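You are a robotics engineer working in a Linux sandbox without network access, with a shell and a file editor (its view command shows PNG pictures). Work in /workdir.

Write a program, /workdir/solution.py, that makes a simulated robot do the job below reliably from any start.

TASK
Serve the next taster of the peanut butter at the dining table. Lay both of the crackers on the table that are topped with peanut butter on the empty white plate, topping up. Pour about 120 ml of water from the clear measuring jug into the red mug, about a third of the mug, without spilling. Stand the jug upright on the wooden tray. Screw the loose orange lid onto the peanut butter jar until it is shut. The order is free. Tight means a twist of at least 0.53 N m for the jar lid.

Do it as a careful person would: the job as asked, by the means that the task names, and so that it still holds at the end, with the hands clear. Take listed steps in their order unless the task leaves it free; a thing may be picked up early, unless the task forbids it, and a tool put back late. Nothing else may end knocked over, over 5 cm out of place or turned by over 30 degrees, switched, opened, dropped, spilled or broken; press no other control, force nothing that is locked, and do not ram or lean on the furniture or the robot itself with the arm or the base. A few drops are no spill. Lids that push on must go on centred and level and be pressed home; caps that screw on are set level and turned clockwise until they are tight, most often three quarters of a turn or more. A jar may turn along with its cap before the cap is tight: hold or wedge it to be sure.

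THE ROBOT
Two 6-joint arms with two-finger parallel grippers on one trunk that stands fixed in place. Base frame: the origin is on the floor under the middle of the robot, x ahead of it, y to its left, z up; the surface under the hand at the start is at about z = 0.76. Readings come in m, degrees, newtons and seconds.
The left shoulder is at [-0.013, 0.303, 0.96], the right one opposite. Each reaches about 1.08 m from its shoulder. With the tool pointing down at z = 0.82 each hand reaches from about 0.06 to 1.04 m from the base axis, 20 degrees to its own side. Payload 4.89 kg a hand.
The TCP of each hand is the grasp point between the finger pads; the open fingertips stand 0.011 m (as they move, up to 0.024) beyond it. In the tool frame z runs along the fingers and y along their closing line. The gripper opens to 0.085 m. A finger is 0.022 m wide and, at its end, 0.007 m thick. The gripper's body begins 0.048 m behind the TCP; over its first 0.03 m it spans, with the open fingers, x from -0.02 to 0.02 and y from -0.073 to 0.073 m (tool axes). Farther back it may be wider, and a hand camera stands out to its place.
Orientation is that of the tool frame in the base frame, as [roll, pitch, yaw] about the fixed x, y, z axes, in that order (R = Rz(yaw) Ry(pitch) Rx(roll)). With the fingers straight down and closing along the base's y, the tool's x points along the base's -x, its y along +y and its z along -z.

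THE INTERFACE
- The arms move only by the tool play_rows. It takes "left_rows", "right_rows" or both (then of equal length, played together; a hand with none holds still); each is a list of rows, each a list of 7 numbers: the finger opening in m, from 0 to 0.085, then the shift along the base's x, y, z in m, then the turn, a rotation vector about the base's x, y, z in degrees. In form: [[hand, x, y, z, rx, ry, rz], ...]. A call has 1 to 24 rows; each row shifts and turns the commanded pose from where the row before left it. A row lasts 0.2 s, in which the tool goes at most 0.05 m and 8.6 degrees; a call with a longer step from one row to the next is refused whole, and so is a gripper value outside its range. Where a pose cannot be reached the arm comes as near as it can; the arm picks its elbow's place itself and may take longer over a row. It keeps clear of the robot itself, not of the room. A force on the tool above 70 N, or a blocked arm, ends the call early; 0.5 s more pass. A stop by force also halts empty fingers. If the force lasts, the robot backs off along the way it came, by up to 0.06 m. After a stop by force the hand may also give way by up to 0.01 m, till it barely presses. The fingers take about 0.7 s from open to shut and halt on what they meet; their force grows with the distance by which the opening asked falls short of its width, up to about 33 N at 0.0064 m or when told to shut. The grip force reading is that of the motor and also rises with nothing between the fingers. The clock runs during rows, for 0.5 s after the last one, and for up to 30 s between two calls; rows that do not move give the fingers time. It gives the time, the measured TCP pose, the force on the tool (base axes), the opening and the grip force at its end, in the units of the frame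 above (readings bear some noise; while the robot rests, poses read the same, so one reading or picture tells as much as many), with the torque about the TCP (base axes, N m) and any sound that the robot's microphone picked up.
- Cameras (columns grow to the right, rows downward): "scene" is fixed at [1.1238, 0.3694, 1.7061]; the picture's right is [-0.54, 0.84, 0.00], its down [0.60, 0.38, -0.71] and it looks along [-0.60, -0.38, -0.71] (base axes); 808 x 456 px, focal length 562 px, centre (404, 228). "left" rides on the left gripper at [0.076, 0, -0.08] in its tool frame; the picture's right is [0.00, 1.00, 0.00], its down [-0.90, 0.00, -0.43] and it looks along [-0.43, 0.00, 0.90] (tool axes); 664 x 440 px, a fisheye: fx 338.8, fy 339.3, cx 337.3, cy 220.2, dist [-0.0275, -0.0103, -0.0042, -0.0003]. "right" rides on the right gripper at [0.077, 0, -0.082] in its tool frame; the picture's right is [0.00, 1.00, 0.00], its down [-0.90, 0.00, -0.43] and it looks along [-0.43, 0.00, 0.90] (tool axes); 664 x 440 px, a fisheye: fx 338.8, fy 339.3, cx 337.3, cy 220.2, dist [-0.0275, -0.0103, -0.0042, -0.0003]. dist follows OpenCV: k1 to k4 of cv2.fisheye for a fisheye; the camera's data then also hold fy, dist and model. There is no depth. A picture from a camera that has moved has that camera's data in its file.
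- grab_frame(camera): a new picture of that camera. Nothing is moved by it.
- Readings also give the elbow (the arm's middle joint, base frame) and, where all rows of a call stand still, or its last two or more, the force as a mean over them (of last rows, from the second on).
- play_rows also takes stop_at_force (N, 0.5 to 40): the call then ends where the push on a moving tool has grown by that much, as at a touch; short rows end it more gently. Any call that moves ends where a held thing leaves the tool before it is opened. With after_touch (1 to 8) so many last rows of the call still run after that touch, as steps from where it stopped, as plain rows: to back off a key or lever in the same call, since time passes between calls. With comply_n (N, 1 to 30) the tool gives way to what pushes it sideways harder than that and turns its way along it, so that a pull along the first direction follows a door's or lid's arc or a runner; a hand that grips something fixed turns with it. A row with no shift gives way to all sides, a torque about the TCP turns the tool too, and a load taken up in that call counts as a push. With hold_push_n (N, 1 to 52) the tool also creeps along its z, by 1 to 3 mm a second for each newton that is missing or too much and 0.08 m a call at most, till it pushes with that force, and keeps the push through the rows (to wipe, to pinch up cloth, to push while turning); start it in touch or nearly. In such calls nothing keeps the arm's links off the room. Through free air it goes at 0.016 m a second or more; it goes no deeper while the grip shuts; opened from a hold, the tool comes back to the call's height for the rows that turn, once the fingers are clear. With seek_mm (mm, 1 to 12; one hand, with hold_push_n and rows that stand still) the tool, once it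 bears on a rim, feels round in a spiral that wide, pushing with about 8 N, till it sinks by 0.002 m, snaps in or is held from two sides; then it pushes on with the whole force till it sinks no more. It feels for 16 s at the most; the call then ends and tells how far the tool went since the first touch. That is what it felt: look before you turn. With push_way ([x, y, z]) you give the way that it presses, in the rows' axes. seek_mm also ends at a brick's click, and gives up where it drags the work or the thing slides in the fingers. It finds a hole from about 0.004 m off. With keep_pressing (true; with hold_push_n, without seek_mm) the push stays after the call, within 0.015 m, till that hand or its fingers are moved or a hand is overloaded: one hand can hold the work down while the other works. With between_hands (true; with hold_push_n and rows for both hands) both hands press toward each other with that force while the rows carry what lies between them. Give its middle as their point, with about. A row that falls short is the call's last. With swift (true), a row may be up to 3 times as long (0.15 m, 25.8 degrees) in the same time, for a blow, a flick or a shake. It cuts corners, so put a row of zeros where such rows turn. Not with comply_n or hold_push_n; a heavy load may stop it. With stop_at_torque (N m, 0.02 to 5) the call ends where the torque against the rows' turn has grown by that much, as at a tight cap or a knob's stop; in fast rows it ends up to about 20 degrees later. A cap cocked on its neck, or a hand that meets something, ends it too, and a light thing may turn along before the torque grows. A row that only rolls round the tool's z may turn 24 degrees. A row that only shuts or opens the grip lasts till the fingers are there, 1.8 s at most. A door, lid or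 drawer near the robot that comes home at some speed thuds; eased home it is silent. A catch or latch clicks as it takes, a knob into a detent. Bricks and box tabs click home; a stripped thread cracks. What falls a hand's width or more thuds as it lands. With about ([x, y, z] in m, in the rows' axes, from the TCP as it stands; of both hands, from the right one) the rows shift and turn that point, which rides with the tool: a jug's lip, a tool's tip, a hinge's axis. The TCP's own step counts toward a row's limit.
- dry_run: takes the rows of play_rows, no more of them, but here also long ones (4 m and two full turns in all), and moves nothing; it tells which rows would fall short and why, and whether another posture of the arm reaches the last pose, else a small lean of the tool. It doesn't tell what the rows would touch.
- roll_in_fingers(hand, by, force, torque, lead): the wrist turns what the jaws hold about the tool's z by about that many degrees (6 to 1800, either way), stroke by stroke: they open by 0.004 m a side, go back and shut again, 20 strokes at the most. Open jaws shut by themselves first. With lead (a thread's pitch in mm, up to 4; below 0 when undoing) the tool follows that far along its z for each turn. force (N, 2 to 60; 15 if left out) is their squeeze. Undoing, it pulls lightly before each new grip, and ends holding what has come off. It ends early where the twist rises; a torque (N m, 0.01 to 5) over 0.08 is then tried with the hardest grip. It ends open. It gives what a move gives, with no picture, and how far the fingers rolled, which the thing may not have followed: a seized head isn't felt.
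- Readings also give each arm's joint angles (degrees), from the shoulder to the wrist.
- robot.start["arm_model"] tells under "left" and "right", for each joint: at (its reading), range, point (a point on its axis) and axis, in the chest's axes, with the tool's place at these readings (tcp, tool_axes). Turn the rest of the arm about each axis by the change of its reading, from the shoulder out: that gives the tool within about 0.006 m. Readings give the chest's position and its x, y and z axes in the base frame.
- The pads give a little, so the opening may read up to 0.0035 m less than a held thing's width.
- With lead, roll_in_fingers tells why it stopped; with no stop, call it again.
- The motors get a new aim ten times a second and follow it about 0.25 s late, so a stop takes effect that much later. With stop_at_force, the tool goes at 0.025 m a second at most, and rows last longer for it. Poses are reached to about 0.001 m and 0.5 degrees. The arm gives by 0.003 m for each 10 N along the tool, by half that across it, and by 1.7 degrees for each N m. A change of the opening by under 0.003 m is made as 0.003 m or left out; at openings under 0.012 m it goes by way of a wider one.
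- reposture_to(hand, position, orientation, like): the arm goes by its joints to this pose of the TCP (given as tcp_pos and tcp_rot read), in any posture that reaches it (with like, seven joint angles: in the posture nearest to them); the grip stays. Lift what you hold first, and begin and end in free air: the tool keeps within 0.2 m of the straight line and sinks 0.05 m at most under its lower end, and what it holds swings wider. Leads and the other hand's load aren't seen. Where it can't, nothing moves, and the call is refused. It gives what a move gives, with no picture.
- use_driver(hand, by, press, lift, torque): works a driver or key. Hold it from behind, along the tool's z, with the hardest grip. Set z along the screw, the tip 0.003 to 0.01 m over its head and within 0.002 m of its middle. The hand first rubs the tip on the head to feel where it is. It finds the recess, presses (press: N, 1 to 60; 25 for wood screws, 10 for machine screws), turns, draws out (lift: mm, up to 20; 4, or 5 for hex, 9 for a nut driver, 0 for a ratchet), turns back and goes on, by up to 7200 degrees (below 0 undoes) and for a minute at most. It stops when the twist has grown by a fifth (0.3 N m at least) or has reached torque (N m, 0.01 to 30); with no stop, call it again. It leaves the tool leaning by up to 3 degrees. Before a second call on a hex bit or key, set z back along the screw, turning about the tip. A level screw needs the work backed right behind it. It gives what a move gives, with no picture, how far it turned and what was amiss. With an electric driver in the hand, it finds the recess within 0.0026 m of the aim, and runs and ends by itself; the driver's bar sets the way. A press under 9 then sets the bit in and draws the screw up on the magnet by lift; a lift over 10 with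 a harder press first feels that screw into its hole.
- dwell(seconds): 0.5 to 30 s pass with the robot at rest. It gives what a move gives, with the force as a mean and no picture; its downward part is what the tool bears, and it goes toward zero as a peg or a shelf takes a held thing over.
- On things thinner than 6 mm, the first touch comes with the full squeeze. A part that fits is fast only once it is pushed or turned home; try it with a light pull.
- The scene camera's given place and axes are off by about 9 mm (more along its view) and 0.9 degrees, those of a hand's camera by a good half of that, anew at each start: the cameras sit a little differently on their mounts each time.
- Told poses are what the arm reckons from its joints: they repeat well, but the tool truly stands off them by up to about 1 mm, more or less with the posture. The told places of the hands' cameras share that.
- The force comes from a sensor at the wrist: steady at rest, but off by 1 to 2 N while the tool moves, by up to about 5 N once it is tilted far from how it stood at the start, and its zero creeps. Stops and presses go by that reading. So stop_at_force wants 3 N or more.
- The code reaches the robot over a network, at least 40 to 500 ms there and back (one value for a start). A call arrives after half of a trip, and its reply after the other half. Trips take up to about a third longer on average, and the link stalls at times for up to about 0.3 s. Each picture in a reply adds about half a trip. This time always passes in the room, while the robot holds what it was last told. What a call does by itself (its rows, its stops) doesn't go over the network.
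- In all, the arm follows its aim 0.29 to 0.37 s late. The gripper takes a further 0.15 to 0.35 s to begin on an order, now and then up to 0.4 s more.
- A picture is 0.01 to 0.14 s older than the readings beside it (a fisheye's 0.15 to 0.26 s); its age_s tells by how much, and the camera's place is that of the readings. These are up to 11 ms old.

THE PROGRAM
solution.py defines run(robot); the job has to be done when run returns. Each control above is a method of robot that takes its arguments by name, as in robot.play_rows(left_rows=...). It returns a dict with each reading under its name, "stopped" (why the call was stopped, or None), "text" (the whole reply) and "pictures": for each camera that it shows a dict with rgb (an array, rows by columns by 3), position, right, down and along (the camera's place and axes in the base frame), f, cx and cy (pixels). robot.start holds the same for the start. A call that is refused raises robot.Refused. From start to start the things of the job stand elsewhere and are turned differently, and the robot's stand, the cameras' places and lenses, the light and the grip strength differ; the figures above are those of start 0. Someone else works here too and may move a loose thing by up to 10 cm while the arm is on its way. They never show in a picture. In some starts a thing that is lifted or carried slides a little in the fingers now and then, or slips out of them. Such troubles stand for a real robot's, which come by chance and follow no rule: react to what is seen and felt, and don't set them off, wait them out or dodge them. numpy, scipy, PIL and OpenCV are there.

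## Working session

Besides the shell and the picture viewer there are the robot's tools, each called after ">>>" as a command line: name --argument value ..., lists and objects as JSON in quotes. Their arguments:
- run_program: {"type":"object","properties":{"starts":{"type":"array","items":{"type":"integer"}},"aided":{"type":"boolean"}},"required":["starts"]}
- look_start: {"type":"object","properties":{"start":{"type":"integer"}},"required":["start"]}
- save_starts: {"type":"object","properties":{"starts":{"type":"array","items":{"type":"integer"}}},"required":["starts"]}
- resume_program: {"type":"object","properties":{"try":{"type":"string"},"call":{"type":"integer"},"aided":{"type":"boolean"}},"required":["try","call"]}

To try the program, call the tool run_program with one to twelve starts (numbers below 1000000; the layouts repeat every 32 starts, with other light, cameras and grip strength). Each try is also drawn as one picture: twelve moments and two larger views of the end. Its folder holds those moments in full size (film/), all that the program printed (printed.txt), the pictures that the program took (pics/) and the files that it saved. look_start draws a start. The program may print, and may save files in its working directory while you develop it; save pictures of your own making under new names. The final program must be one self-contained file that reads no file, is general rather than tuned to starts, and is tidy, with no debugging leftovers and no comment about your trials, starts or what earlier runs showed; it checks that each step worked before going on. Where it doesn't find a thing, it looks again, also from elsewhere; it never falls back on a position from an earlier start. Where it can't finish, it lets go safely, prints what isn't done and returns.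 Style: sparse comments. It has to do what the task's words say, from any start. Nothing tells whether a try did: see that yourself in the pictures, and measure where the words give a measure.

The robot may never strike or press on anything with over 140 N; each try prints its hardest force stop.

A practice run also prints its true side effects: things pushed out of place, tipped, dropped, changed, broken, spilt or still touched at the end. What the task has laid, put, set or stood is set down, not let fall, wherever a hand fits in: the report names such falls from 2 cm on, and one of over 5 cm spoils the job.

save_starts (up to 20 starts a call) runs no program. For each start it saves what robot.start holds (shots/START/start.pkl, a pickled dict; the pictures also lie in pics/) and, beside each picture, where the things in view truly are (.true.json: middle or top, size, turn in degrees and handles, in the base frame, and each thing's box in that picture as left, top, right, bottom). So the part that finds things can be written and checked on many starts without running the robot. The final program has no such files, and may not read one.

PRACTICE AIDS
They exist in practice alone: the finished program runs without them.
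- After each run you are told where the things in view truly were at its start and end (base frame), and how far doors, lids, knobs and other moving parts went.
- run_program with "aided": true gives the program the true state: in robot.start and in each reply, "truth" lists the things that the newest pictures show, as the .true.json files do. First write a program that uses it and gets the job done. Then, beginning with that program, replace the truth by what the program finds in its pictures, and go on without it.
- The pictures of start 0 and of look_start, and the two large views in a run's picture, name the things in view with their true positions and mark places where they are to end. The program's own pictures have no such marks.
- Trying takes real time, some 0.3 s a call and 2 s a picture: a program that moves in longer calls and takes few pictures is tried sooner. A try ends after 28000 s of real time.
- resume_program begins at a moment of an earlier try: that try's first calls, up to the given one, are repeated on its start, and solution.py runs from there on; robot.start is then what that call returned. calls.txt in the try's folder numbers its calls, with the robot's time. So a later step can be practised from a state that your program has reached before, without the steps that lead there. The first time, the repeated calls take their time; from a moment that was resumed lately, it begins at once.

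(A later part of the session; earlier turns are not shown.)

View /workdir/out/a.png

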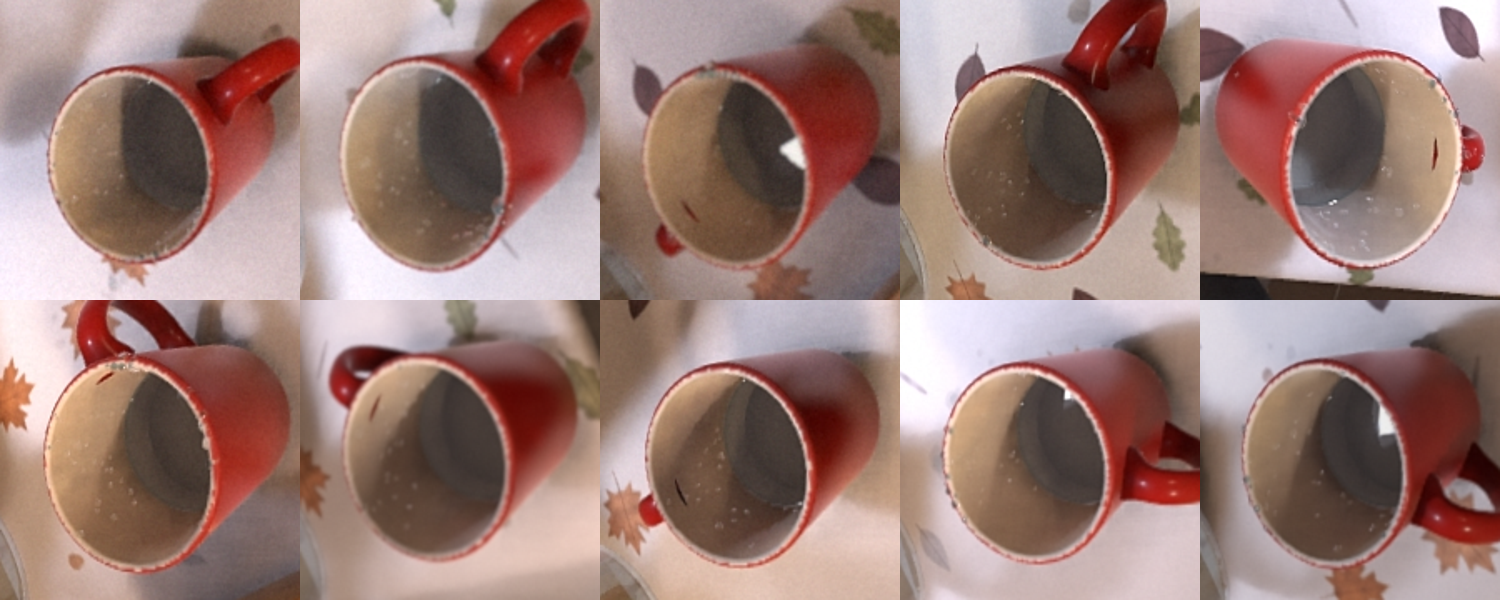

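View /workdir/out/b.png

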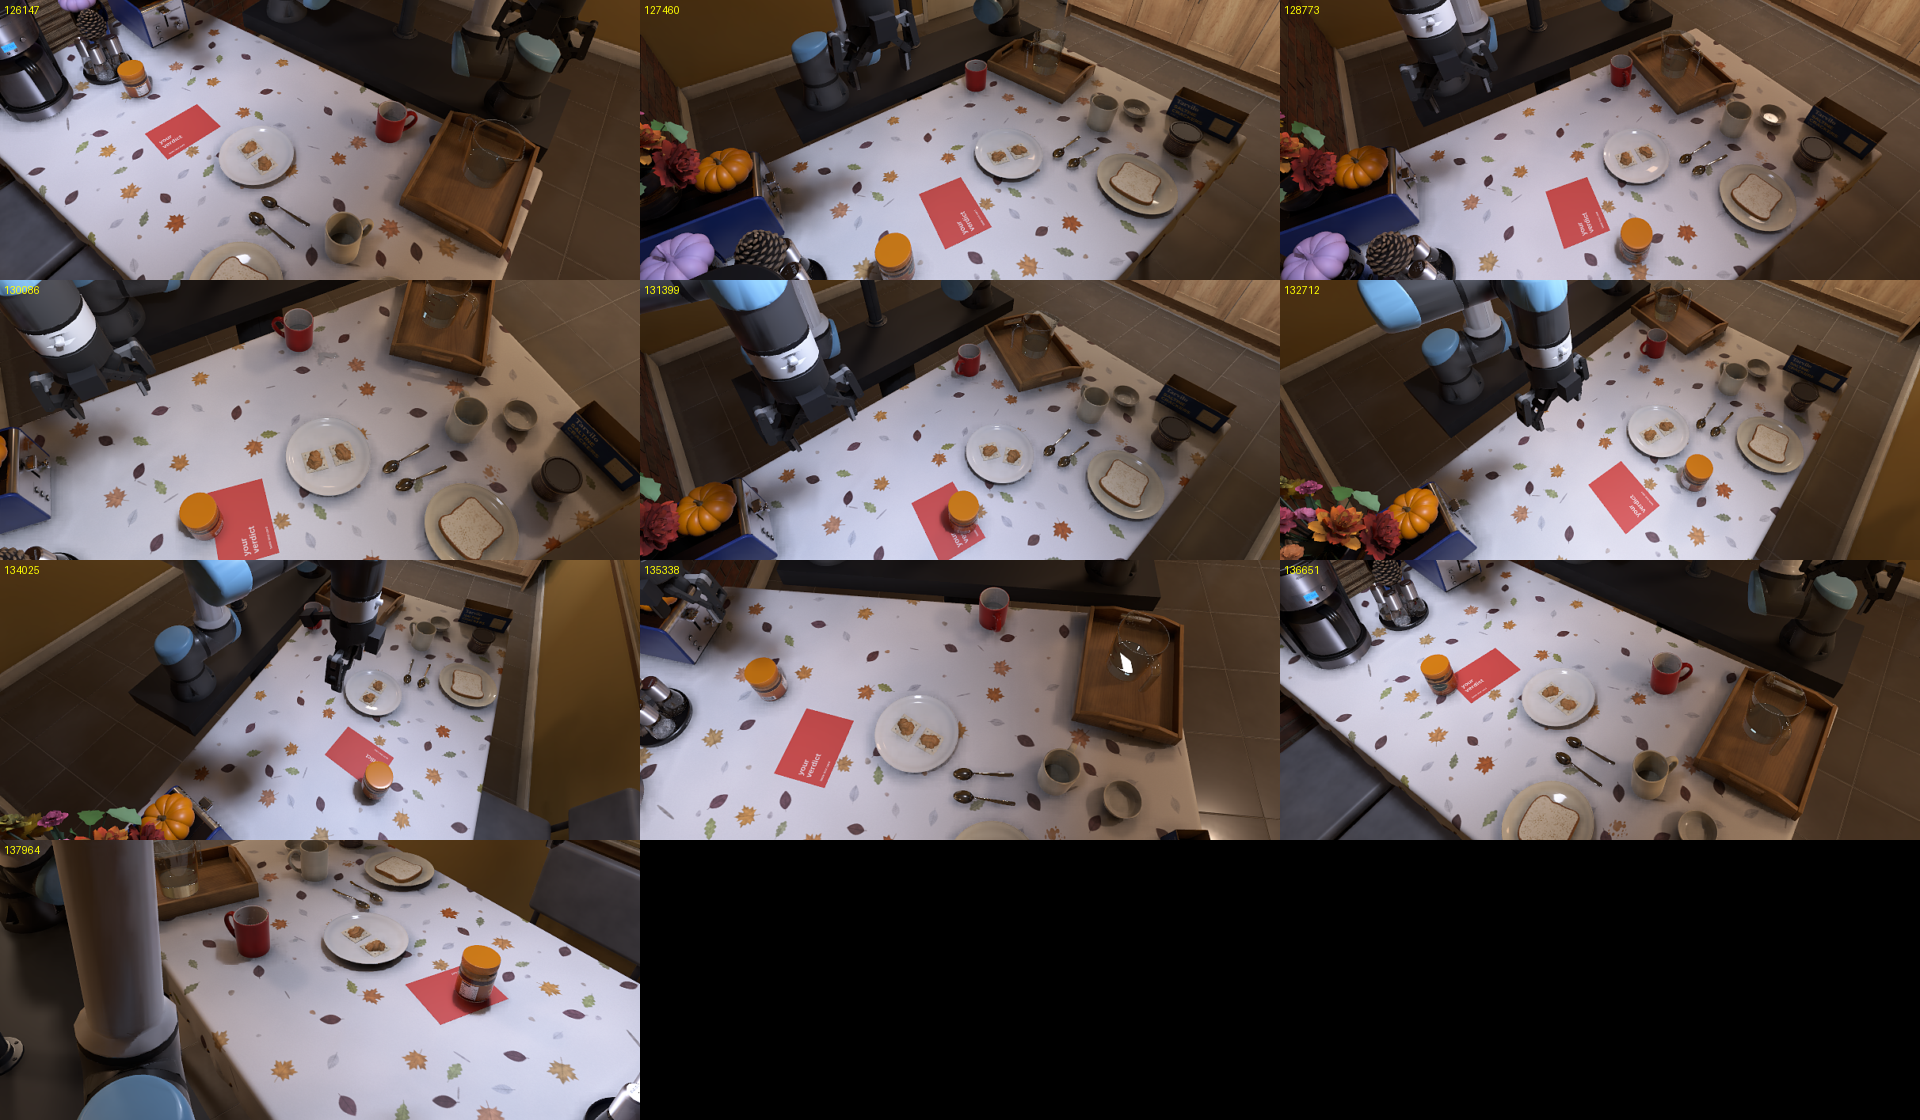

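```bash
cd /workdir && sed -n 60,560p solution.py
```

```text
    return np.hypot(a[0] - b[0], a[1] - b[1])


def at_height(p, height):
    return np.array([p[0], p[1], TABLE + height])


def frame(z, x):
    z = unit(z)
    x = unit(x - z * np.dot(x, z))
    return np.column_stack([x, np.cross(z, x), z])


def downward(yaw, lean=0.0):
    """Fingers down, camera toward yaw, leant about the closing line."""
    return frame(-UP, heading(yaw)) @ turn([0, lean, 0])


def swing_and_yaw(R):
    """Splits an orientation into a yaw and a swing from straight down, given in the yawed axes."""
    axis = np.cross(-UP, R[:, 2])
    sine = np.linalg.norm(axis)
    swing = axis / max(sine, 1e-9) * np.degrees(np.arctan2(sine, -R[2, 2]))
    yaw = azimuth_of(turn(-swing) @ R[:, 0])
    return swing @ turn(yaw * UP), yaw


class Pose(NamedTuple):
    position: np.ndarray
    rotation: np.ndarray

    def __matmul__(self, other):
        return Pose(self.position + self.rotation @ other.position, self.rotation @ other.rotation)

    @property
    def inverse(self):
        return Pose(-self.position @ self.rotation, self.rotation.T)

    @property
    def height(self):
        return self.position[2] - TABLE

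    def raised(self, by):
        return Pose(self.position + by * UP, self.rotation)

    def backed(self, by):
        return Pose(self.position - by * self.rotation[:, 2], self.rotation)


def standing(place, yaw=0.0, height=0.0):
    return Pose(at_height(place, height), turn(yaw * UP))


def overhead(place, height, yaw):
    return Pose(at_height(place, height), downward(yaw))


class Line:
    """A straight way between two poses; calling it with 0..1 gives a pose."""

    def __init__(self, start, goal, far_round=False):
        self.start, self.shift = start[0], goal[0] - start[0]
        self.swing, self.yaw = swing_and_yaw(start[1])
        swing, yaw = swing_and_yaw(goal[1])
        self.tip, self.spin = swing - self.swing, wrap(yaw - self.yaw)
        if far_round:
            self.spin -= np.copysign(360, self.spin)

    def __call__(self, s):
        return Pose(self.start + s * self.shift,
                    turn((self.yaw + s * self.spin) * UP) @ turn(self.swing + s * self.tip) @ downward(0))

    def steps(self, shift, angle):
        return max(np.linalg.norm(self.shift) / shift,
                   (np.linalg.norm(self.tip) + abs(self.spin)) / angle, 0.01)


def clearance(balls, posts):
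    """Least gap between balls (x, y, z, radius) and upright posts (x, y, radius, top)."""
    b, p = np.asarray(balls)[:, None], np.asarray(posts)[None]
    side = np.linalg.norm(b[..., :2] - p[..., :2], axis=-1) - p[..., 2]
    above = b[..., 2] - p[..., 3]
    gap = np.where((side > 0) & (above > 0), np.hypot(side, above), np.maximum(side, above))
    return (gap - b[..., 3]).min()


def separation(balls, others):
    """Least gap between the balls of two arms, with the extra room that the robot keeps round its wrists."""
    a, b = (np.where(abs(part[:, 3] - WRIST) < 0.007, part[:, 3] + 0.018, part[:, 3]) for part in (balls, others))
    return (np.linalg.norm(balls[:, None, :3] - others[:, :3], axis=-1) - a[:, None] - b).min()


# ---------------------------------------------------------------- arms

class Chain:
    """Kinematics of one arm."""
    JOINTS = [0, 1, 3, 4, 5, 6]

    def __init__(self, model, chest):
        self.rest, self.limits, self.points, self.axes = (
            np.array(model[key], float)[self.JOINTS] for key in ("at", "range", "point", "axis"))
        self.points += chest
        self.axes /= np.linalg.norm(self.axes, axis=1, keepdims=True)
        self.tcp = np.array(model["tcp"]) + chest
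        self.tool = Rotation.from_matrix(np.array(model["tool_axes"]).T).as_matrix()

    def forward(self, q):
        R, t, points, axes = np.eye(3), np.zeros(3), [], []
        for point, axis, step in zip(self.points, self.axes, turn(self.axes * (q - self.rest)[:, None])):
            points.append(R @ point + t)
            axes.append(R @ axis)
            t, R = t + R @ (point - step @ point), R @ step
        return R @ self.tcp + t, R @ self.tool, np.array(points), np.array(axes)

    def inverse(self, pose, q):
        for _ in range(25):
            p, R, points, axes = self.forward(q)
            error = np.r_[pose[0] - p, 0.3 * np.radians(turn_vector(pose[1] @ R.T))]
            if np.linalg.norm(error) < 3e-4:
                return q
            J = np.vstack([np.cross(axes, p - points).T, 0.3 * axes.T])
            step = np.degrees(np.linalg.solve(J.T @ J + 1e-5 * np.eye(6), J.T @ error))
            q = q + step * min(1, 20 / np.abs(step).max())
        return None

    def margin(self, q):
        """Degrees to the nearest joint stop or to the stretched or folded elbow."""
        fold = 148 if q[3] > 230 else min(141 + 0.28 * max(q[3] - 90, 0), 158)
        return min((q - self.limits[:, 0]).min(), (self.limits[:, 1] - q).min(), q[2] - 10, fold - q[2])

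    def trace(self, poses, q):
        """The joint angles at each of these close poses, or None if one is out of reach."""
        angles = []
        for pose in poses:
            before, q = q, self.inverse(pose, q)
            if (q is None or self.margin(q) < 1.5 or np.abs(q - before).max() > 45
                    or apart(pose[0], self.points[0]) < 0.25):
                return None
            angles.append(q)
        return angles

    def route(self, q, goal):
        """The straight way from joint angles q to a pose and the angles along it, or None."""
        start = self.forward(q)[:2]
        for far_round in (False, True):
            line = Line(start, goal, far_round)
            count = int(np.ceil(line.steps(0.04, 13)))
            angles = self.trace([line((i + 1) / count) for i in range(count)], q)
            if angles:
                return line, angles
        return None

    def balls(self, q, opening, load=()):
        """The forearm, wrist, camera and fingers as balls, with those of a load in the tool's frame."""
        p, R, points, _ = self.forward(q)
        y = opening / 2
        half = [(0.006, y + 0.003, 0.009, 0.006), (-0.006, y + 0.003, 0.009, 0.006),
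                (0, y + 0.006, -0.012, 0.012), (0, y + 0.014, -0.036, 0.018), (0, 0.053, -0.065, 0.023)]
        hand = np.array(half + [(a, -b, c, r) for a, b, c, r in half] + [
            (0, 0, -0.08, 0.032), (0, 0, -0.125, 0.045), (0, 0, -0.18, 0.045), (0, 0, -0.242, WRIST),
            (0.078, 0, -0.092, 0.03), *load])
        hand[:, :3] = p + hand[:, :3] @ R.T
        forearm = [np.r_[points[3] + s * (points[2] - points[3]), WRIST] for s in (0, 0.25, 0.5)]
        return np.vstack([hand, forearm, np.r_[points[4], 0.06]])

    def upper_balls(self, q):
        """The base, upper arm and elbow."""
        _, _, (base, shoulder, elbow, wrist, *_), _ = self.forward(q)
        column = [at_height(base, 0.1), at_height(base, 0.2)]
        middles = [*column, *np.linspace(shoulder, elbow, 5), (3 * elbow + wrist) / 4]
        return np.array([(*middle, 0.085) for middle in middles])


class Hand:
    """One arm with its gripper and camera. Both hands share the latest readings."""

    def __init__(self, robot, side, readings):
        self.robot, self.side, self.readings = robot, side, readings
        self.chain = Chain(robot.start["arm_model"][side], np.array(robot.start["chest position"]))
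        self.opening = OPEN
        self.mount = np.zeros(6)
        self.load = None    # the thing that is carried
        self.grasp = None   # the tool's pose in that thing's frame

    def read(self, name):
        return np.array(self.readings[f"{self.side}_{name}"], float)

    @property
    def pose(self):
        return Pose(self.read("tcp_pos"), Rotation.from_euler("xyz", self.read("tcp_rot"), degrees=True).as_matrix())

    @property
    def yaw(self):
        return swing_and_yaw(self.pose.rotation)[1]

    @property
    def joints(self):
        return self.read("joint angles")[Chain.JOINTS]

    @property
    def width(self):
        return float(self.read("grip_width"))

    @property
    def burden(self):
        return self.load.balls(self.grasp) if self.load else ()

    @property
    def balls(self):
        """What the other arm has to keep out of."""
        chain, q = self.chain, self.joints
        return np.vstack([chain.balls(q, self.opening, self.burden), chain.upper_balls(q)])

    def plan(self, poses, q=None):
        """The joint angles all along the straight ways through these poses, or None."""
        angles = [self.joints if q is None else q]
        for pose in poses:
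            route = self.chain.route(angles[-1], pose)
            if route is None:
                return None
            angles += route[1]
        return angles[1:]

    def note(self, reply):
        self.readings.update(reply)
        if self.load:
            self.load.stand(self.pose @ self.grasp.inverse)

    def play(self, rows, **options):
        """Returns whether the touch or twist that was asked for stopped the rows."""
        rows = [[float(v) for v in row] for row in rows]
        reply = self.robot.play_rows(**{f"{self.side}_rows": rows}, **options)
        self.note(reply)
        self.opening = rows[-1][0]
        why = reply["stopped"]
        if self.load and ((why and "left the tool" in why) or self.width < self.load.squeeze + 0.001):
            lost, self.load = self.load, None
            raise Trouble(f"the {lost.name} slipped out of the {self.side} hand")
        if why and "asked" not in why and "seek_mm" not in options:
            raise Trouble(why)
        if not why and any("out of reach" in key for key in reply):
            raise Trouble(f"the {self.side} arm fell short")
        return bool(why)

    def sweep(self, way, steps, still=1, **options):
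        """Follows way(0..1) in about so many rows, easing in and out."""
        calls = int(np.ceil(steps / 19))
        p, R = self.pose
        for call in range(calls):
            count = int(np.ceil(steps / calls)) + 2
            speed = np.minimum(np.minimum(np.arange(1, count + 1), np.arange(count, 0, -1)), 3)
            rows = []
            for s in (call + np.cumsum(speed) / speed.sum()) / calls:
                p1, R1 = way(s)
                rows.append([self.opening, *(p1 - p), *turn_vector(R1 @ R.T)])
                p, R = p1, R1
            if call == calls - 1:
                rows += [[self.opening] + [0] * 6] * still
            if self.play(rows, **options):
                return True
        return False

    def move(self, goal, pace=1.0, still=1, **options):
        route = self.chain.route(self.joints, goal)
        if route is None:
            raise OutOfReach(f"the {self.side} arm cannot reach {np.round(goal.position, 2)}")
        line = Line(self.pose, goal, far_round=abs(route[0].spin - Line(self.pose, goal).spin) > 180)
        return self.sweep(line, line.steps(0.045 * pace, 8 * pace), still, **options)

    def approach(self, goal):
        """The last stretch to a grasp, on which nothing may be touched."""
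        if self.move(goal, pace=0.2, stop_at_force=8):
            raise Trouble(f"the {self.side} fingers met something")

    def feel(self, depth, force, way=-UP):
        """Creeps on until something is touched; returns whether it was."""
        count = int(np.clip(np.ceil(depth / 0.003), 1, 24))
        return self.play([[self.opening, *(way * depth / count), 0, 0, 0]] * count, stop_at_force=force)

    def grip(self, opening):
        self.play([[opening] + [0] * 6] * 3)
        return self.width

    def release(self, opening=OPEN):
        self.load = None
        self.grip(opening)

    def wait(self, seconds=0.5):
        self.note(self.robot.dwell(seconds=seconds))

    def look(self, steady=False):
        if not steady:
            self.wait()
        return View(self.robot.grab_frame(camera=self.side)["pictures"][self.side], self.mount)


# ---------------------------------------------------------------- cameras

class View:
    """A picture from a hand's fisheye, with the correction of its mount."""

    def __init__(self, picture, mount):
        self.rgb = picture["rgb"]
        self.focal = np.array([picture["f"], picture["fy"]])
        self.centre = np.array([picture["cx"], picture["cy"]])
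        self.dist = picture["dist"]
        axes = np.column_stack([picture[key] for key in ("right", "down", "along")])
        self.told = np.array(picture["position"], float), Rotation.from_matrix(axes).as_matrix()
        self.remount(mount)

    def remount(self, mount):
        self.position = self.told[0] + self.told[1] @ mount[:3]
        self.rotation = self.told[1] @ turn(mount[3:])

    @cached_property
    def log(self):
        return np.log(cv2.GaussianBlur(self.rgb.astype(np.float32), (0, 0), 0.6) + 6)

    @cached_property
    def tint(self):
        """Log brightness, red over green and green over blue, all against the white cloth."""
        sample = self.log[self.valid > 0][::7]
        grey = sample.mean(1)
        log = self.log - np.median(sample[grey >= np.percentile(grey, 70)], 0)
        return np.dstack([log.mean(2), log[..., 0] - log[..., 1], log[..., 1] - log[..., 2]])

    @cached_property
    def edges(self):
        """The structure tensor, in units of the picture's grain."""
        du, dv = (cv2.Sobel(self.log, -1, *order) for order in ((1, 0), (0, 1)))
        tensor = cv2.GaussianBlur(np.dstack([(du * du).mean(2), (du * dv).mean(2), (dv * dv).mean(2)]), (0, 0), 0.8)
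        return tensor / (2.25 * np.median((tensor[..., 0] + tensor[..., 2])[self.valid > 0]))

    @cached_property
    def soft(self):
        """This view with its edges evened out and blurred, so that a near miss still matches."""
        view = copy(self)
        view.edges = cv2.GaussianBlur(self.edges / (self.edges[..., :1] + self.edges[..., 2:] + 1), (0, 0), 2.5)
        return view

    @cached_property
    def valid(self):
        """The pixels that show neither the fingers nor the black corners."""
        v, u = np.indices(self.rgb.shape[:2])
        valid = (np.hypot(u - self.centre[0], v - self.centre[1]) < 335).astype(np.uint8)
        finger = np.array([[85, 255], [150, 255], [250, 335], [320, 440], [0, 440], [0, 385], [85, 385]])
        for side in (-1, 1):
            cv2.fillPoly(valid, [(finger * [side, 1] + [self.centre[0], 0]).astype(np.int32)], 0)
        return valid

    def bend(self, t):
        return t * np.polyval([*self.dist[::-1], 1], t * t)

    def project(self, points):
        local = (points - self.position) @ self.rotation
        off = np.hypot(local[..., 0], local[..., 1]) + 1e-9
        angle = np.minimum(np.arctan2(off, local[..., 2]), 1.35)
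        return local[..., :2] * (self.bend(angle) / off)[..., None] * self.focal + self.centre

    def sample(self, points, image=None):
        """The log colours (or the image's values) at points, and which of them are in sight."""
        uv = self.project(points).astype(np.float32)
        grid = uv if uv.ndim == 3 else uv.reshape(-1, uv.shape[-2], 2)
        values = cv2.remap(self.log if image is None else image, grid, None, cv2.INTER_LINEAR,
                           borderMode=cv2.BORDER_REPLICATE)
        seen = cv2.remap(self.valid, grid, None, cv2.INTER_NEAREST) > 0
        return values.reshape(uv.shape[:-1] + values.shape[2:]), seen.reshape(uv.shape[:-1])


class Grid:
    """A level raster over a box (x0, x1, y0, y1); rows run along x."""

    def __init__(self, box, cell):
        self.corner, self.cell = np.array([box[0], box[2]]), cell
        self.x, self.y = np.meshgrid(np.arange(box[0], box[1], cell), np.arange(box[2], box[3], cell),
                                     indexing="ij")

    def points(self, height):
        return np.stack([self.x, self.y, np.full_like(self.x, TABLE + height)], -1)

    def place(self, index):
        return self.corner + np.asarray(index) * self.cell


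def cloth_matches(views, grid, reach):
    """Camera rays toward the same bits of the cloth's print, for each pair of views."""
    half, maps, matches = 16, [], []
    for view in views:
        colour, seen = view.sample(grid.points(0))
        grey = colour.mean(2)
        pale = (grey > np.percentile(grey[seen], 80) - 0.6) & (np.ptp(colour, axis=2) < 0.45)
        usable = cv2.blur(pale.astype(np.float32), (61, 61)) > 0.55
        usable &= ndimage.binary_erosion(seen, iterations=half + 6)
        maps.append((cv2.GaussianBlur(grey, (0, 0), 1) - cv2.GaussianBlur(grey, (0, 0), 6), usable))

    def apex(a, b, c):
        return 0.5 * (a - c) / (a - 2 * b + c - 1e-9)

    def ray(view, index):
        return (at_height(grid.place(index), 0) - view.position) @ view.rotation

    wide = half + reach
    for i, (first, first_usable) in enumerate(maps):
        for j, (second, second_usable) in enumerate(maps[:i]):
            mask = np.zeros(first.shape, np.uint8)
            mask[wide:-wide, wide:-wide] = (first_usable & second_usable)[wide:-wide, wide:-wide]
            corners = cv2.goodFeaturesToTrack(np.clip(first, -0.15, 0.15), 120, 0.01, 14, mask=mask, blockSize=13)
            for c, r in [] if corners is None else corners.reshape(-1, 2).astype(int):
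                score = cv2.matchTemplate(second[r - wide:r + wide + 1, c - wide:c + wide + 1],
                                          first[r - half:r + half + 1, c - half:c + half + 1], cv2.TM_CCOEFF_NORMED)
                y, x = np.unravel_index(score.argmax(), score.shape)
                if score[y, x] > 0.85 and min(x, y) > 0 and max(x, y) < 2 * reach:
                    there = (r + y - reach + apex(*score[y - 1:y + 2, x]), c + x - reach + apex(*score[y, x - 1:x + 2]))
                    matches.append((i, j, ray(views[i], (r, c)), ray(views[j], there)))
    return matches


def calibrate(views, box):
    """The mount correction (shift, turn) with which all views agree about the cloth."""
    grid, scale = Grid(box, 0.001), np.array([1e-3] * 3 + [1] * 3)
    places, axes = (np.array([view.told[k] for view in views]) for k in (0, 1))
    mount = np.zeros(6)

    def hits(x, which, rays):
        eye = places[which] + axes[which] @ (x[:3] * 1e-3)
        way = np.einsum("nij,nj->ni", axes[which], rays @ turn(x[3:]).T)
        return eye[:, :2] + way[:, :2] * (TABLE - eye[:, 2:]) / way[:, 2:]

    for reach, widths in ((26, (8, 4, 2, 1, 0.5)), (4, (0.5, 0.4, 0.4))):
        matches = cloth_matches(views, grid, reach)
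        if len(matches) < 20:
            raise Trouble("too little of the cloth was seen to check the camera")
        i, j, first, second = (np.array(part) for part in zip(*matches))

        def misses(x):
            return 1e3 * (hits(x, i, first) - hits(x, j, second))

        x = mount / scale
        for width in widths:
            weight = 1 / np.hypot(width, np.linalg.norm(misses(x), axis=1, keepdims=True))
            x = least_squares(lambda x: np.r_[(misses(x) * weight).ravel(), x / [8, 8, 8, 1, 1, 1]], x).x
        mount = x * scale
        for view in views:
            view.remount(mount)
    return mount


# ---------------------------------------------------------------- matching

def quadratic(tensor, a, b):
    return (tensor[..., 0] * a[..., 0] * b[..., 0] + tensor[..., 2] * a[..., 1] * b[..., 1]
            + tensor[..., 1] * (a[..., 0] * b[..., 1] + a[..., 1] * b[..., 0]))


def circle(radius, height, span=360):
    return radius * heading(np.arange(-span / 2, span / 2 + 1, 5)) + height * UP


def polygon(corners, height, closed=True):
    corners = np.array(corners + corners[:closed], float)
    steps = np.linspace(0, len(corners) - 1, 12 * (len(corners) - 1) + 1)
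    return np.column_stack([np.interp(steps, range(len(corners)), c) for c in corners.T] + [0 * steps + height])


def rectangle(length, width, height):
    return polygon([(a * length / 2, b * width / 2) for a, b in ((1, 1), (-1, 1), (-1, -1), (1, -1))], height)


class Outline:
    """The edges of a thing in its own frame, given as level paths."""

    def __init__(self, *paths):
        self.points = np.vstack([(path[1:] + path[:-1]) / 2 for path in paths])
        tangents = np.vstack([np.diff(path, axis=0) for path in paths])
        self.tangents = tangents / np.linalg.norm(tangents, axis=1, keepdims=True)

    def match(self, views, position, rotation):
        """How well edges run along the outline, up to 1; poses may come stacked."""
        turned = np.swapaxes(rotation, -1, -2)
        points = self.points @ turned + np.asarray(position)[..., None, :]
        total, count = np.zeros(points.shape[:-2]), 0.0
        for view in views:
            tensor, seen = view.sample(points, view.edges)
            way = view.project(points + 1e-3 * self.tangents @ turned) - view.project(points)
            energy = tensor[..., 0] + tensor[..., 2]
            across = energy - 2 * quadratic(tensor, way, way) / ((way * way).sum(-1) + 1e-9)
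            total, count = total + (seen * across / (energy + 1)).sum(-1), count + seen.sum(-1)
        return total / np.maximum(count, 0.6 * len(self.points))


def climb(score, start, steps):
    """The nearby maximum of score."""
    simplex = np.vstack([np.zeros(len(steps)), np.eye(len(steps))])
    best = minimize(lambda x: -score(start + x * steps), simplex[0], method="Nelder-Mead",
                    options=dict(initial_simplex=simplex, xatol=0.03, fatol=1e-3))
    return start + best.x * steps


def summit(score, bounds, crowd=25, rounds=50):
    """The maximum within bounds of a score that takes many arguments at once, as columns."""
    return differential_evolution(lambda x: -score(x), bounds, popsize=crowd, maxiter=rounds, tol=0, polish=False,
```

```bash
cd /workdir && sed -n 560,1060p solution.py
```

```text
    return differential_evolution(lambda x: -score(x), bounds, popsize=crowd, maxiter=rounds, tol=0, polish=False,
                                  seed=0, vectorized=True, updating="deferred").x


def ramp(value, low, high):
    return np.clip((value - low) / (high - low), 0, 1)


def tan(tint):
    return ramp(tint[..., 2], 0.2, 0.4) * ramp(tint[..., 1], 0.1, 0.2) * ramp(tint[..., 1], 0.9, 0.7)


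def red(tint):
    return ramp(tint[..., 1] - tint[..., 2], 0.3, 0.6)


def black(tint):
    return ramp(tint[..., 0], -1.0, -1.4) * ramp(tint[..., 1], 0.25, 0.15)


class Overlay:
    """Several views laid over each other on a level grid, at any height."""

    def __init__(self, views, box, cell=0.002):
        self.views, self.grid, self.fields = views, Grid(box, cell), {}

    def mean(self, height, layer, measure):
        points, total, count = self.grid.points(height), np.zeros(self.grid.x.shape), 0.25
        for view in self.views:
            values, seen = view.sample(points, getattr(view, layer))
            offset = view.position - points
            seen &= offset[..., 2] > 0.7 * np.hypot(offset[..., 0], offset[..., 1])
            total, count = total + seen * measure(values, view), count + seen
        return total / count

    def field(self, height):
        """The direction of the edges as a doubled angle."""
        def direction(tensor, view):
            a, b = np.gradient(view.project(self.grid.points(height)).astype(np.float32), axis=(0, 1))
            xx, xy, yy = quadratic(tensor, a, a), quadratic(tensor, a, b), quadratic(tensor, b, b)
            return (xx - yy + 2j * xy) / (xx + yy + (a * a + b * b).sum(-1) / 2 + 1e-9)

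        if height not in self.fields:
            self.fields[height] = self.mean(height, "edges", direction)
        return self.fields[height]

    def spread(self, image, kernel):
        return cv2.filter2D(image.astype(np.float32), -1, kernel.astype(np.float32), borderType=cv2.BORDER_CONSTANT)

    def edges(self, path, yaw=0.0):
        """For each place, how well edges follow this path laid around it."""
        outline = Outline(path @ turn(yaw * UP).T)
        cells = np.rint(outline.points[:, :2] / self.grid.cell).astype(int)
        reach = np.abs(cells).max()
        kernel = np.zeros((2 * reach + 1,) * 2, complex)
        np.add.at(kernel, tuple((cells + reach).T), -(outline.tangents @ [1, 1j, 0]) ** 2 / len(cells))
        field = self.field(path[0, 2])
        return self.spread(field.real, kernel.real) + self.spread(field.imag, kernel.imag)

    def share(self, colour, height, outer, inner=0.0):
        """For each place, how much of the disc or ring around it has this colour."""
        reach = int(outer / self.grid.cell)
        radius = np.hypot(*np.indices((2 * reach + 1,) * 2) - reach) * self.grid.cell
        kernel = (inner <= radius) & (radius <= outer)
        return self.spread(self.mean(height, "tint", lambda tint, _: colour(tint)), kernel / kernel.sum())

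    def peaks(self, score, count, gap):
        score, found = score.copy(), []
        for _ in range(count):
            index = np.unravel_index(score.argmax(), score.shape)
            place = at_height(self.grid.place(index), 0)
            found.append((float(score[index]), place))
            score[np.hypot(self.grid.x - place[0], self.grid.y - place[1]) < gap] = -9
        return found


# ---------------------------------------------------------------- things

def around(place, reach):
    return place[0] - reach, place[0] + reach, place[1] - reach, place[1] + reach


class Thing:
    """Something on the table; its position is the middle of its foot.

    Each kind has a radius and a top, the zone in which it is sought, a rating of places that is
    believed from `sure` on, and an outline. Those that are carried also have grasps, the openings
    with which they are approached, lifted (nip) and held (squeeze), their span between the fingers,
    the way back to a hover, a lift and pace at which they travel, a slack by which they may come to
    hang lower, and the touch at which they stand. Those with a weight are felt in the hand; those
    that are watched there have an outline when held and the play of a slide: along the tool's x and
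    z, then about its axes.
    """
    period = 0          # the turn after which it looks the same, 0 if round
    cell = 0.002
    opening, nip, squeeze, touch, weight = OPEN, 0.0, 0.0, 4.5, 0.0
    pace, lift, slack = 0.6, 0.03, 0.01
    missed = np.zeros(3)    # the closing line of a grasp that has just failed

    def __init__(self, position, rating=0.0):
        self.position, self.yaw, self.rating = position, 0.0, rating
        self.ground = Pose(np.zeros(3), np.eye(3))      # the rise and tilt of what it rests on

    @property
    def pose(self):
        return Pose(self.position + self.ground.position, self.ground.rotation @ turn(self.yaw * UP))

    @property
    def on_cloth(self):
        return self.ground.position[2] < 0.002

    @property
    def posts(self):
        return [(*self.position[:2], self.radius, self.pose.position[2] + self.top)]

    @property
    def hull(self):
        return circle(self.radius - 0.004, 0.004)[:-1:6]

    def balls(self, grasp):
        """Its hull in the frame of the tool that holds it."""
        return [(*point, 0.004) for point in (self.hull - grasp.position) @ grasp.rotation]

    @staticmethod
    def hanging(grasp):
        """The grasp once it is lifted."""
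        return grasp

    @staticmethod
    def landing(grasp):
        """The grasp by which it is set down."""
        return grasp

    def enter(self, hand, tool):
        """Brings the open fingers round it."""
        hand.approach(tool)

    def leave(self, hand, tool):
        hand.release(self.opening)
        hand.move(hand.pose.backed(self.hover), pace=0.4, still=0)

    @classmethod
    def find(cls, views, box, count=1, away_from=(), doubt=1.0):
        """The most likely things of this kind whose middles lie in the box."""
        pad = cls.radius + 0.035
        overlay = Overlay(views, np.add(box, [-pad, pad, -pad, pad]), cls.cell)
        rating, x, y = cls.rate(overlay), overlay.grid.x, overlay.grid.y
        rating[(x < box[0]) | (x > box[1]) | (y < box[2]) | (y > box[3])] = 0
        for place in away_from:
            rating[np.hypot(x - place[0], y - place[1]) < cls.radius] = 0
        return [cls(place, value).fit(views) for value, place in overlay.peaks(rating, count, cls.radius)
                if value > doubt * cls.sure]

    def again(self, views):
        """Finds it at its old place by the outline alone, since glare can wash out its colours."""
        seen = type(self)(self.position).fit(views)
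        seen.rating = self.outline.match(views, *seen.pose) - 0.2
        return [seen] if seen.rating > self.sure and apart(seen.position, self.position) < 0.01 else []

    def stand(self, pose):
        """Takes it to stand under this pose, where it has yet to be seen."""
        self.__init__(at_height(pose.position, 0))
        self.yaw = azimuth_of(pose.rotation[:, 0])

    def stands_in(self, views, reach, height=0.0):
        """Whether the views show it upright within so much of its place."""
        def match(x):
            return self.outline.match(views, *standing(x, x[2], height))

        starts = [np.r_[self.position[:2] + reach * np.array([a, b]), self.yaw]
                  for a in np.linspace(-1, 1, 9) for b in np.linspace(-1, 1, 9)]
        x = climb(match, max(starts, key=match), np.array([0.002, 0.002, 2.0]))
        return match(x) > self.sure + 0.1 and apart(x, self.position) < reach

    def fit(self, views):
        x = np.r_[self.position[:2], 0]
        if self.period:
            yaws = np.arange(0, self.period, 2.0)
            x[2] = yaws[self.outline.match(views, self.position, turn(yaws[:, None] * UP)).argmax()]
        x = climb(lambda x: self.outline.match(views, *standing(x, x[2])), x, np.array([0.002, 0.002, 2.0]))
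        self.position, self.yaw = at_height(x, 0), x[2] if self.period else 0.0
        return self


class Cracker(Thing):
    name, radius, top, period, cell = "cracker", 0.038, 0.016, 90, 0.0015
    zone, sure = (0.35, 0.9, -0.68, 0.0), 0.22
    squeeze, span, touch = 0.0508, 0.053, 3
    hover, slack = 0.1, 0.006
    edge = rectangle(0.053, 0.053, 0.003)
    outline = Outline(edge)

    @classmethod
    def rate(cls, overlay):
        square = np.max([overlay.edges(cls.edge, yaw) for yaw in range(0, 90, 6)], 0)
        topping = overlay.share(tan, 0.01, 0.015) - overlay.share(tan, 0.004, 0.036, 0.026)
        return square * ramp(topping, 0, 0.6)

    @staticmethod
    def grasps():
        """The lowest corners of the shut fingertips just reach the table."""
        for yaw in range(0, 360, 90):
            for lean in (0, -10, 10, -20, 20):
                R = downward(yaw, lean)
                tip = R @ [0, 0, 0.0206]
                yield Pose(-tip + 0.011 * abs(R[2, 0]) * UP + 0.006 * np.sign(R[2, 0].round(3)) * heading(yaw), R)

    @property
    def tilt(self):
        return np.linalg.norm(turn_vector(self.ground.rotation))

    @property
    def opening(self):
        """On the plate's slope the fingers have to stay close to it."""
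        return 0.06 if self.tilt > 6 else 0.072

    def study(self, views):
        """Finds how it lies, level or leaning on something."""
        def pose(x):
            lean = turn(np.stack([x[3], x[4], 0 * x[3]], -1))
            return self.position + x[:3].T, lean @ turn(np.multiply.outer(x[5], UP))

        def match(x):
            return self.outline.match(views, *pose(x))

        bounds = [(-0.02, 0.02), (-0.02, 0.02), (0, 0.025), (-33, 33), (-33, 33), (-10, 100)]
        x = climb(match, summit(match, bounds, 40, 120), np.array([0.001] * 3 + [2] * 3))
        self.position, self.yaw, self.rating = at_height(self.position + x[:3], 0), x[5], match(x)
        self.ground = Pose(x[2] * UP, turn([x[3], x[4], 0]))

    def enter(self, hand, tool):
        """The open fingertips feel for the ground, then rise by what they reach farther as they close in."""
        normal, reach = self.pose.rotation[:, 2], 0.36 * (self.opening - 0.0585)
        hand.approach(Pose(tool.position + 0.008 * normal, tool.rotation))
        hand.feel(0.012 + reach, 3, -normal)
        rise = (hand.pose.position - tool.position) @ normal + reach
        hand.move(Pose(tool.position + rise * normal, tool.rotation))
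        hand.grip(self.span + 0.0015)

    def leave(self, hand, tool):
        hand.release(0.064)
        hand.move(hand.pose.backed(self.hover), pace=0.4, still=0)


class Lid(Thing):
    name, radius, top = "lid", 0.0365, 0.018
    zone, sure = (0.3, 0.92, -0.55, 0.1), 0.4
    span, hover = 0.072, 0.1
    nip = 0.0692        # a hard grip would press it down and push away what it lies on
    outline = Outline(circle(0.035, 0.018), circle(0.035, 0.003))
    held = Outline(circle(0.0353, 0.018, 100), circle(-0.0368, 0.017, 230), circle(0.0361, 0.0016, 100))
    play = (0.012, 0.012, 0.1, 6, 0.1)

    @staticmethod
    def rate(overlay):
        return overlay.edges(circle(0.0355, 0.018)) * ramp(overlay.share(tan, 0.018, 0.036, 0.031), 0.1, 0.45)

    def fit(self, views):
        super().fit(views)
        face = np.vstack([circle(r, self.top) for r in (0.022, 0.027)]) + self.position
        tints = np.vstack([tint[seen] for tint, seen in (view.sample(face, view.tint) for view in views)])
        self.top_up = np.median(tints @ [1, 0, 3]) > 0.13     # orange, or else bright with glare
        return self

    @staticmethod
    def grasps():
        return (Pose(0.0195 * UP, downward(yaw)) for yaw in range(0, 360, 30))


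class Jar(Thing):
    name, radius, top = "jar", 0.0365, 0.1
    zone, sure = (0.3, 0.98, -0.65, 0.05), 0.35
    span, hover, slack, weight = 0.0705, 0.1, 0.025, 3.5
    outline = Outline(circle(0.0325, 0.094), circle(0.0315, 0.081), circle(0.0355, 0.071))
    blank = Outline(circle(0.036, 0.095), circle(0.0265, 0.09))
    level = 0.061       # the height at which it is taken

    @staticmethod
    def rate(overlay):
        rings = (overlay.edges(circle(0.0317, 0.095)) + overlay.edges(circle(0.0348, 0.073))) / 2
        return rings * ramp(overlay.share(tan, 0.08, 0.022) - overlay.share(tan, 0.08, 0.07, 0.05), 0.1, 0.5)

    def fit(self, views):
        """Its neck is a band of many edges, so it is also centred by the blank on either side."""
        def match(x):
            return self.outline.match(views, *standing(x)) - 0.6 * self.blank.match(views, *standing(x))

        self.position = at_height(climb(match, self.position[:2], np.array([0.002, 0.002])), 0)
        return self

    def grasps(self):
        return (Pose(self.level * UP, downward(yaw, lean)) for yaw in range(0, 360, 30) for lean in (0, -15, 15))


class ShutJar(Jar):
    level = 0.078
    outline = Outline(circle(0.036, 0.099))
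    fit = Thing.fit

    @staticmethod
    def rate(overlay):
        return overlay.edges(circle(0.036, 0.099)) * ramp(overlay.share(tan, 0.099, 0.035, 0.028), 0.15, 0.4)


class Plate(Thing):
    name, radius, top = "plate", 0.1, 0.02
    zone, sure = (0.45, 0.87, -0.3, 0.2), 0.17
    floor = 0.006
    outline = Outline(circle(0.0995, 0.018))

    @staticmethod
    def rate(overlay):
        return overlay.edges(circle(0.0995, 0.018)) * ramp(overlay.share(tan, 0.015, 0.08), 0.4, 0.2)


class Tray(Thing):
    name, radius, top, period, cell = "tray", 0.2, 0.062, 180, 0.004
    zone, sure = (0.2, 0.62, 0.15, 0.62), 0.25
    floor = 0.0085
    edge = rectangle(0.335, 0.24, 0.045)
    outline = Outline(*(polygon([(-0.16, y), (0.16, y)], 0.042, closed=False) for y in (-0.124, -0.115, 0.115, 0.124)),
                      *(polygon([(x, -0.1), (x, 0.1)], 0.057, closed=False) for x in (-0.169, -0.16, 0.16, 0.169)))

    @property
    def posts(self):
        discs = [*product((-0.045, 0.045), [0], [0.135]), *product((-0.13, 0.13), (-0.085, 0.085), [0.058])]
        return [(*(self.position + self.pose.rotation @ [x, y, 0])[:2], r, TABLE + self.top) for x, y, r in discs]

    @classmethod
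    def rate(cls, overlay):
        sides = np.max([overlay.edges(cls.edge, yaw) for yaw in range(0, 180, 3)], 0)
        return sides * ramp(overlay.share(tan, 0.01, 0.1), 0.05, 0.3)


class Cruet(Thing):
    """The cruet stand marks the row of tall things at the table's end."""
    name, radius = "cruet stand", 0.082
    zone, sure = (0.45, 0.95, -0.85, -0.45), 0.2
    outline = Outline(circle(0.08, 0.01))
    row = [(0, 0, 0.082, 0.14), (0, 0, 0.045, 0.235), (-0.04, -0.11, 0.06, 0.27), (-0.24, -0.05, 0.115, 0.17),
           (-0.24, -0.02, 0.06, 0.235), (-0.255, -0.16, 0.14, 0.415), (0.215, -0.06, 0.145, 0.37),
           (0.056, 0.964, 0.075, 0.1)]

    @property
    def posts(self):
        return np.add(self.row, [*self.position[:2], 0, TABLE]).tolist()

    @staticmethod
    def rate(overlay):
        dark = overlay.share(black, 0.01, 0.078, 0.06) - overlay.share(black, 0.01, 0.11, 0.09)
        return overlay.edges(circle(0.08, 0.01)) * ramp(dark, 0, 0.2)


class Vessel(Thing):
    """Its bore widens by `taper` from `base` at the table; the water shows as a step in `contrast`."""

    @classmethod
    def bore(cls, height):
        return cls.base + cls.taper * height

    def water(self, views):
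        """The millilitres in it, from the water line on its wall."""
        levels, ways = np.arange(0.012, self.top - 0.015, 0.00025), heading(np.arange(0, 360, 3.0))
        line = self.position + levels[:, None, None] * UP + self.bore(levels)[:, None, None] * ways
        total = count = 0
        for view in views:
            sight = view.position - line
            at_mouth = line + sight * (TABLE + self.top - line[..., 2:]) / sight[..., 2:]
            (outer, seen), (inner, _) = (view.sample(line + side * 0.001 * ways, view.tint) for side in (1, -1))
            seen &= np.linalg.norm((at_mouth - self.position)[..., :2], axis=-1) < self.bore(self.top) - 0.002
            total, count = total + (seen * np.tanh((outer - inner) @ self.contrast)).sum(1), count + seen.sum(1)
        step = ndimage.gaussian_filter1d(total / np.maximum(count, 25 * len(views) ** 0.6), 2)
        if step.max() < self.clear:
            return None
        level = levels[step.argmax()]
        return 1e6 * np.pi * (self.bore((level + self.floor) / 2) - 0.0003) ** 2 * (level - self.floor)


class Mug(Vessel):
    name, radius, top = "red mug", 0.075, 0.095
    zone, sure = (0.18, 0.65, -0.2, 0.35), 0.25
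    base, taper, floor, contrast, clear = 0.032, 0.045, 0.006, np.array([0, 6, 6]), 0.2
    outline = Outline(circle(0.0375, 0.0935))

    @staticmethod
    def rate(overlay):
        outside = ramp(overlay.share(red, 0.07, 0.06, 0.036), 0.01, 0.05)
        inside = ramp(overlay.share(tan, 0.08, 0.022), 0.5, 0.3)
        return overlay.edges(circle(0.0375, 0.0935)) * outside * inside


class Jug(Vessel):
    """Its x axis points to the spout."""
    name, radius, top, period = "jug", 0.06, 0.145, 360
    zone, sure = (0.2, 0.62, -0.5, 0.1), 0.28
    opening, span, hover, pace, slack = 0.032, 0.01, 0.06, 0.4, 0.022
    base, taper, floor, contrast, clear = 0.0479, 0.068, 0.0035, np.array([4, 4, 0]), 0.15
    lip = np.array([0.0715, 0, 0.145])
    hull = np.vstack([circle(0.048, 0.004)[:-1:6], circle(0.056, 0.141)[:-1:6], [lip],
                      [(-0.099, y, z) for y in (-0.008, 0.008) for z in (0.03, 0.08)]])
    rim = circle(0.0585 + 0.012 * np.exp(-(np.arange(-180, 181, 5)[:, None] / 17) ** 2), 0.146)
    outline = Outline(rim, *(polygon([(-0.064, y), (-0.087, y)], 0.135, closed=False) for y in (-0.0112, 0.0112)))
    bow = np.vstack([np.linspace((-0.064, 0, 0.1364), (-0.08, 0, 0.1364), 10),
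                     (-0.082, 0, 0.1229) + 0.0135 * heading(180, np.linspace(90, 15, 8))])
    held = Outline(rim, bow - (0, 0.0112, 0), bow + (0, 0.0112, 0))
    play = (0.01, 0.014, 6, 16, 14)

    @classmethod
    def rate(cls, overlay):
        water = np.max([overlay.edges(circle(cls.bore(h), h)) for h in np.arange(0.028, 0.11, 0.007)], 0)
        return np.sqrt(np.maximum(water, 0) * np.maximum(overlay.edges(circle(0.0585, 0.146)), 0))

    @property
    def posts(self):
        return super().posts + [(*(self.position - 0.088 * heading(self.yaw))[:2], 0.018, TABLE + 0.138)]

    @staticmethod
    def grasps():
        """From either side, with one finger through the handle."""
        return (Pose(np.array([-0.0965, 0, 0.106]), frame(heading(side, -20), UP)).backed(-0.001) for side in (-90, 90))

    @staticmethod
    def pinches():
        """From above, with one finger inside the wall and the other behind the handle."""
        return (Pose(np.array([-0.079, 0, 0.116]), frame(heading(0, -86.5), heading(yaw))) for yaw in (90, -90))

    @staticmethod
    def hanging(grasp):
        """Its weight tips it forward a little."""
        return Pose(grasp.position, turn([0, -2.5, 0]) @ grasp.rotation)

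    @staticmethod
    def landing(grasp):
        """After a slide it lands a little askew, rather than with the wrist down at the table."""
        along = grasp.rotation[:, 2]
        askew = max(16 + np.degrees(np.arcsin(along[2])), 0)
        return Pose(np.zeros(3), turn(askew * unit(np.cross(UP, along)))) @ grasp

    def enter(self, hand, tool):
        """The fingers half shut on the way in, so that their knuckles pass the wall."""
        tool = Pose(tool.position - 0.0015 * heading(self.yaw), tool.rotation)
        hand.approach(tool.backed(0.013))
        hand.grip(0.018)
        hand.approach(tool.backed(-0.006))

    def leave(self, hand, tool):
        """If it hung low, the finger has to come down from under the handle's bow first."""
        hand.release(0.02)
        hand.approach(Pose(at_height(hand.pose.position, tool.height - 0.002), hand.pose.rotation))
        hand.approach(hand.pose.backed(self.hover))

    @classmethod
    def keeps(cls, tilt):
        """The millilitres that stay in at a tilt."""
        x, z, t = np.arange(-0.06, 0.06, 5e-4)[:, None], np.arange(cls.floor, cls.top, 5e-4), np.radians(tilt)
        slices = 0.5 * np.sqrt(np.maximum(cls.bore(z) ** 2 - x ** 2, 0))
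        head = 0.0055   # the water stands this high over the lip when the flow dies down
        return slices[(z - cls.lip[2]) * np.cos(t) - (x - cls.lip[0]) * np.sin(t) < head].sum()

    @classmethod
    def tilt_for(cls, millilitres):
        tilts = np.arange(88.0, 5, -1)
        return np.interp(millilitres, [cls.keeps(tilt) for tilt in tilts], tilts)


# ---------------------------------------------------------------- handling

# Lookouts and resting places of the hands: x, y, height over the table, yaw of the camera.
SURVEY = {
    "right": [(0.76, -0.36, 0.42, 180), (0.55, -0.42, 0.42, 180), (0.6, -0.35, 0.28, 270), (0.36, -0.22, 0.4, 180),
              (0.68, -0.1, 0.34, 150), (0.6, -0.22, 0.2, 70)],
    "left": [(0.38, 0.4, 0.42, 180), (0.56, 0.3, 0.36, 90), (0.56, 0.05, 0.2, 20), (0.36, 0.05, 0.4, 180),
             (0.4, -0.12, 0.3, 265), (0.62, -0.02, 0.32, 190)],
}
REST = {"right": (0.62, -0.42, 0.44, 180), "left": (0.42, 0.42, 0.46, 180)}
CLOTH = {"right": (0.3, 0.92, -0.58, 0.15), "left": (0.22, 0.85, -0.4, 0.35)}
WANTED = {Cruet: 1, Jug: 1, Mug: 1, Tray: 1, Jar: 1, Lid: 1, Plate: 1, Cracker: 2}
BARE = (0.3, 0.56, -0.43, 0.2)      # only things of the job stand here
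STAND = [(-4.83, 0.0, 5.0, TABLE + 0.04), (0.0, 0.0, 0.08, 2.0)]     # the robot's platform and mast


def lookout(entry):
    return overhead(entry[:2], *entry[2:])


def highest(ratings):
    return max((rating for rating in ratings if rating is not None), default=None)


def best(options, rate, what):
    """The option that rates highest; a rating of None rules it out."""
    rated = [(rating, option) for option in options if (rating := rate(option)) is not None]
    if not rated:
        raise OutOfReach(f"there is no way to {what}")
    return max(rated, key=lambda pair: pair[0])[1]


class Table:
    """What is known about the table, and the ways to look at, take and set down its things."""

    def __init__(self, robot):
```

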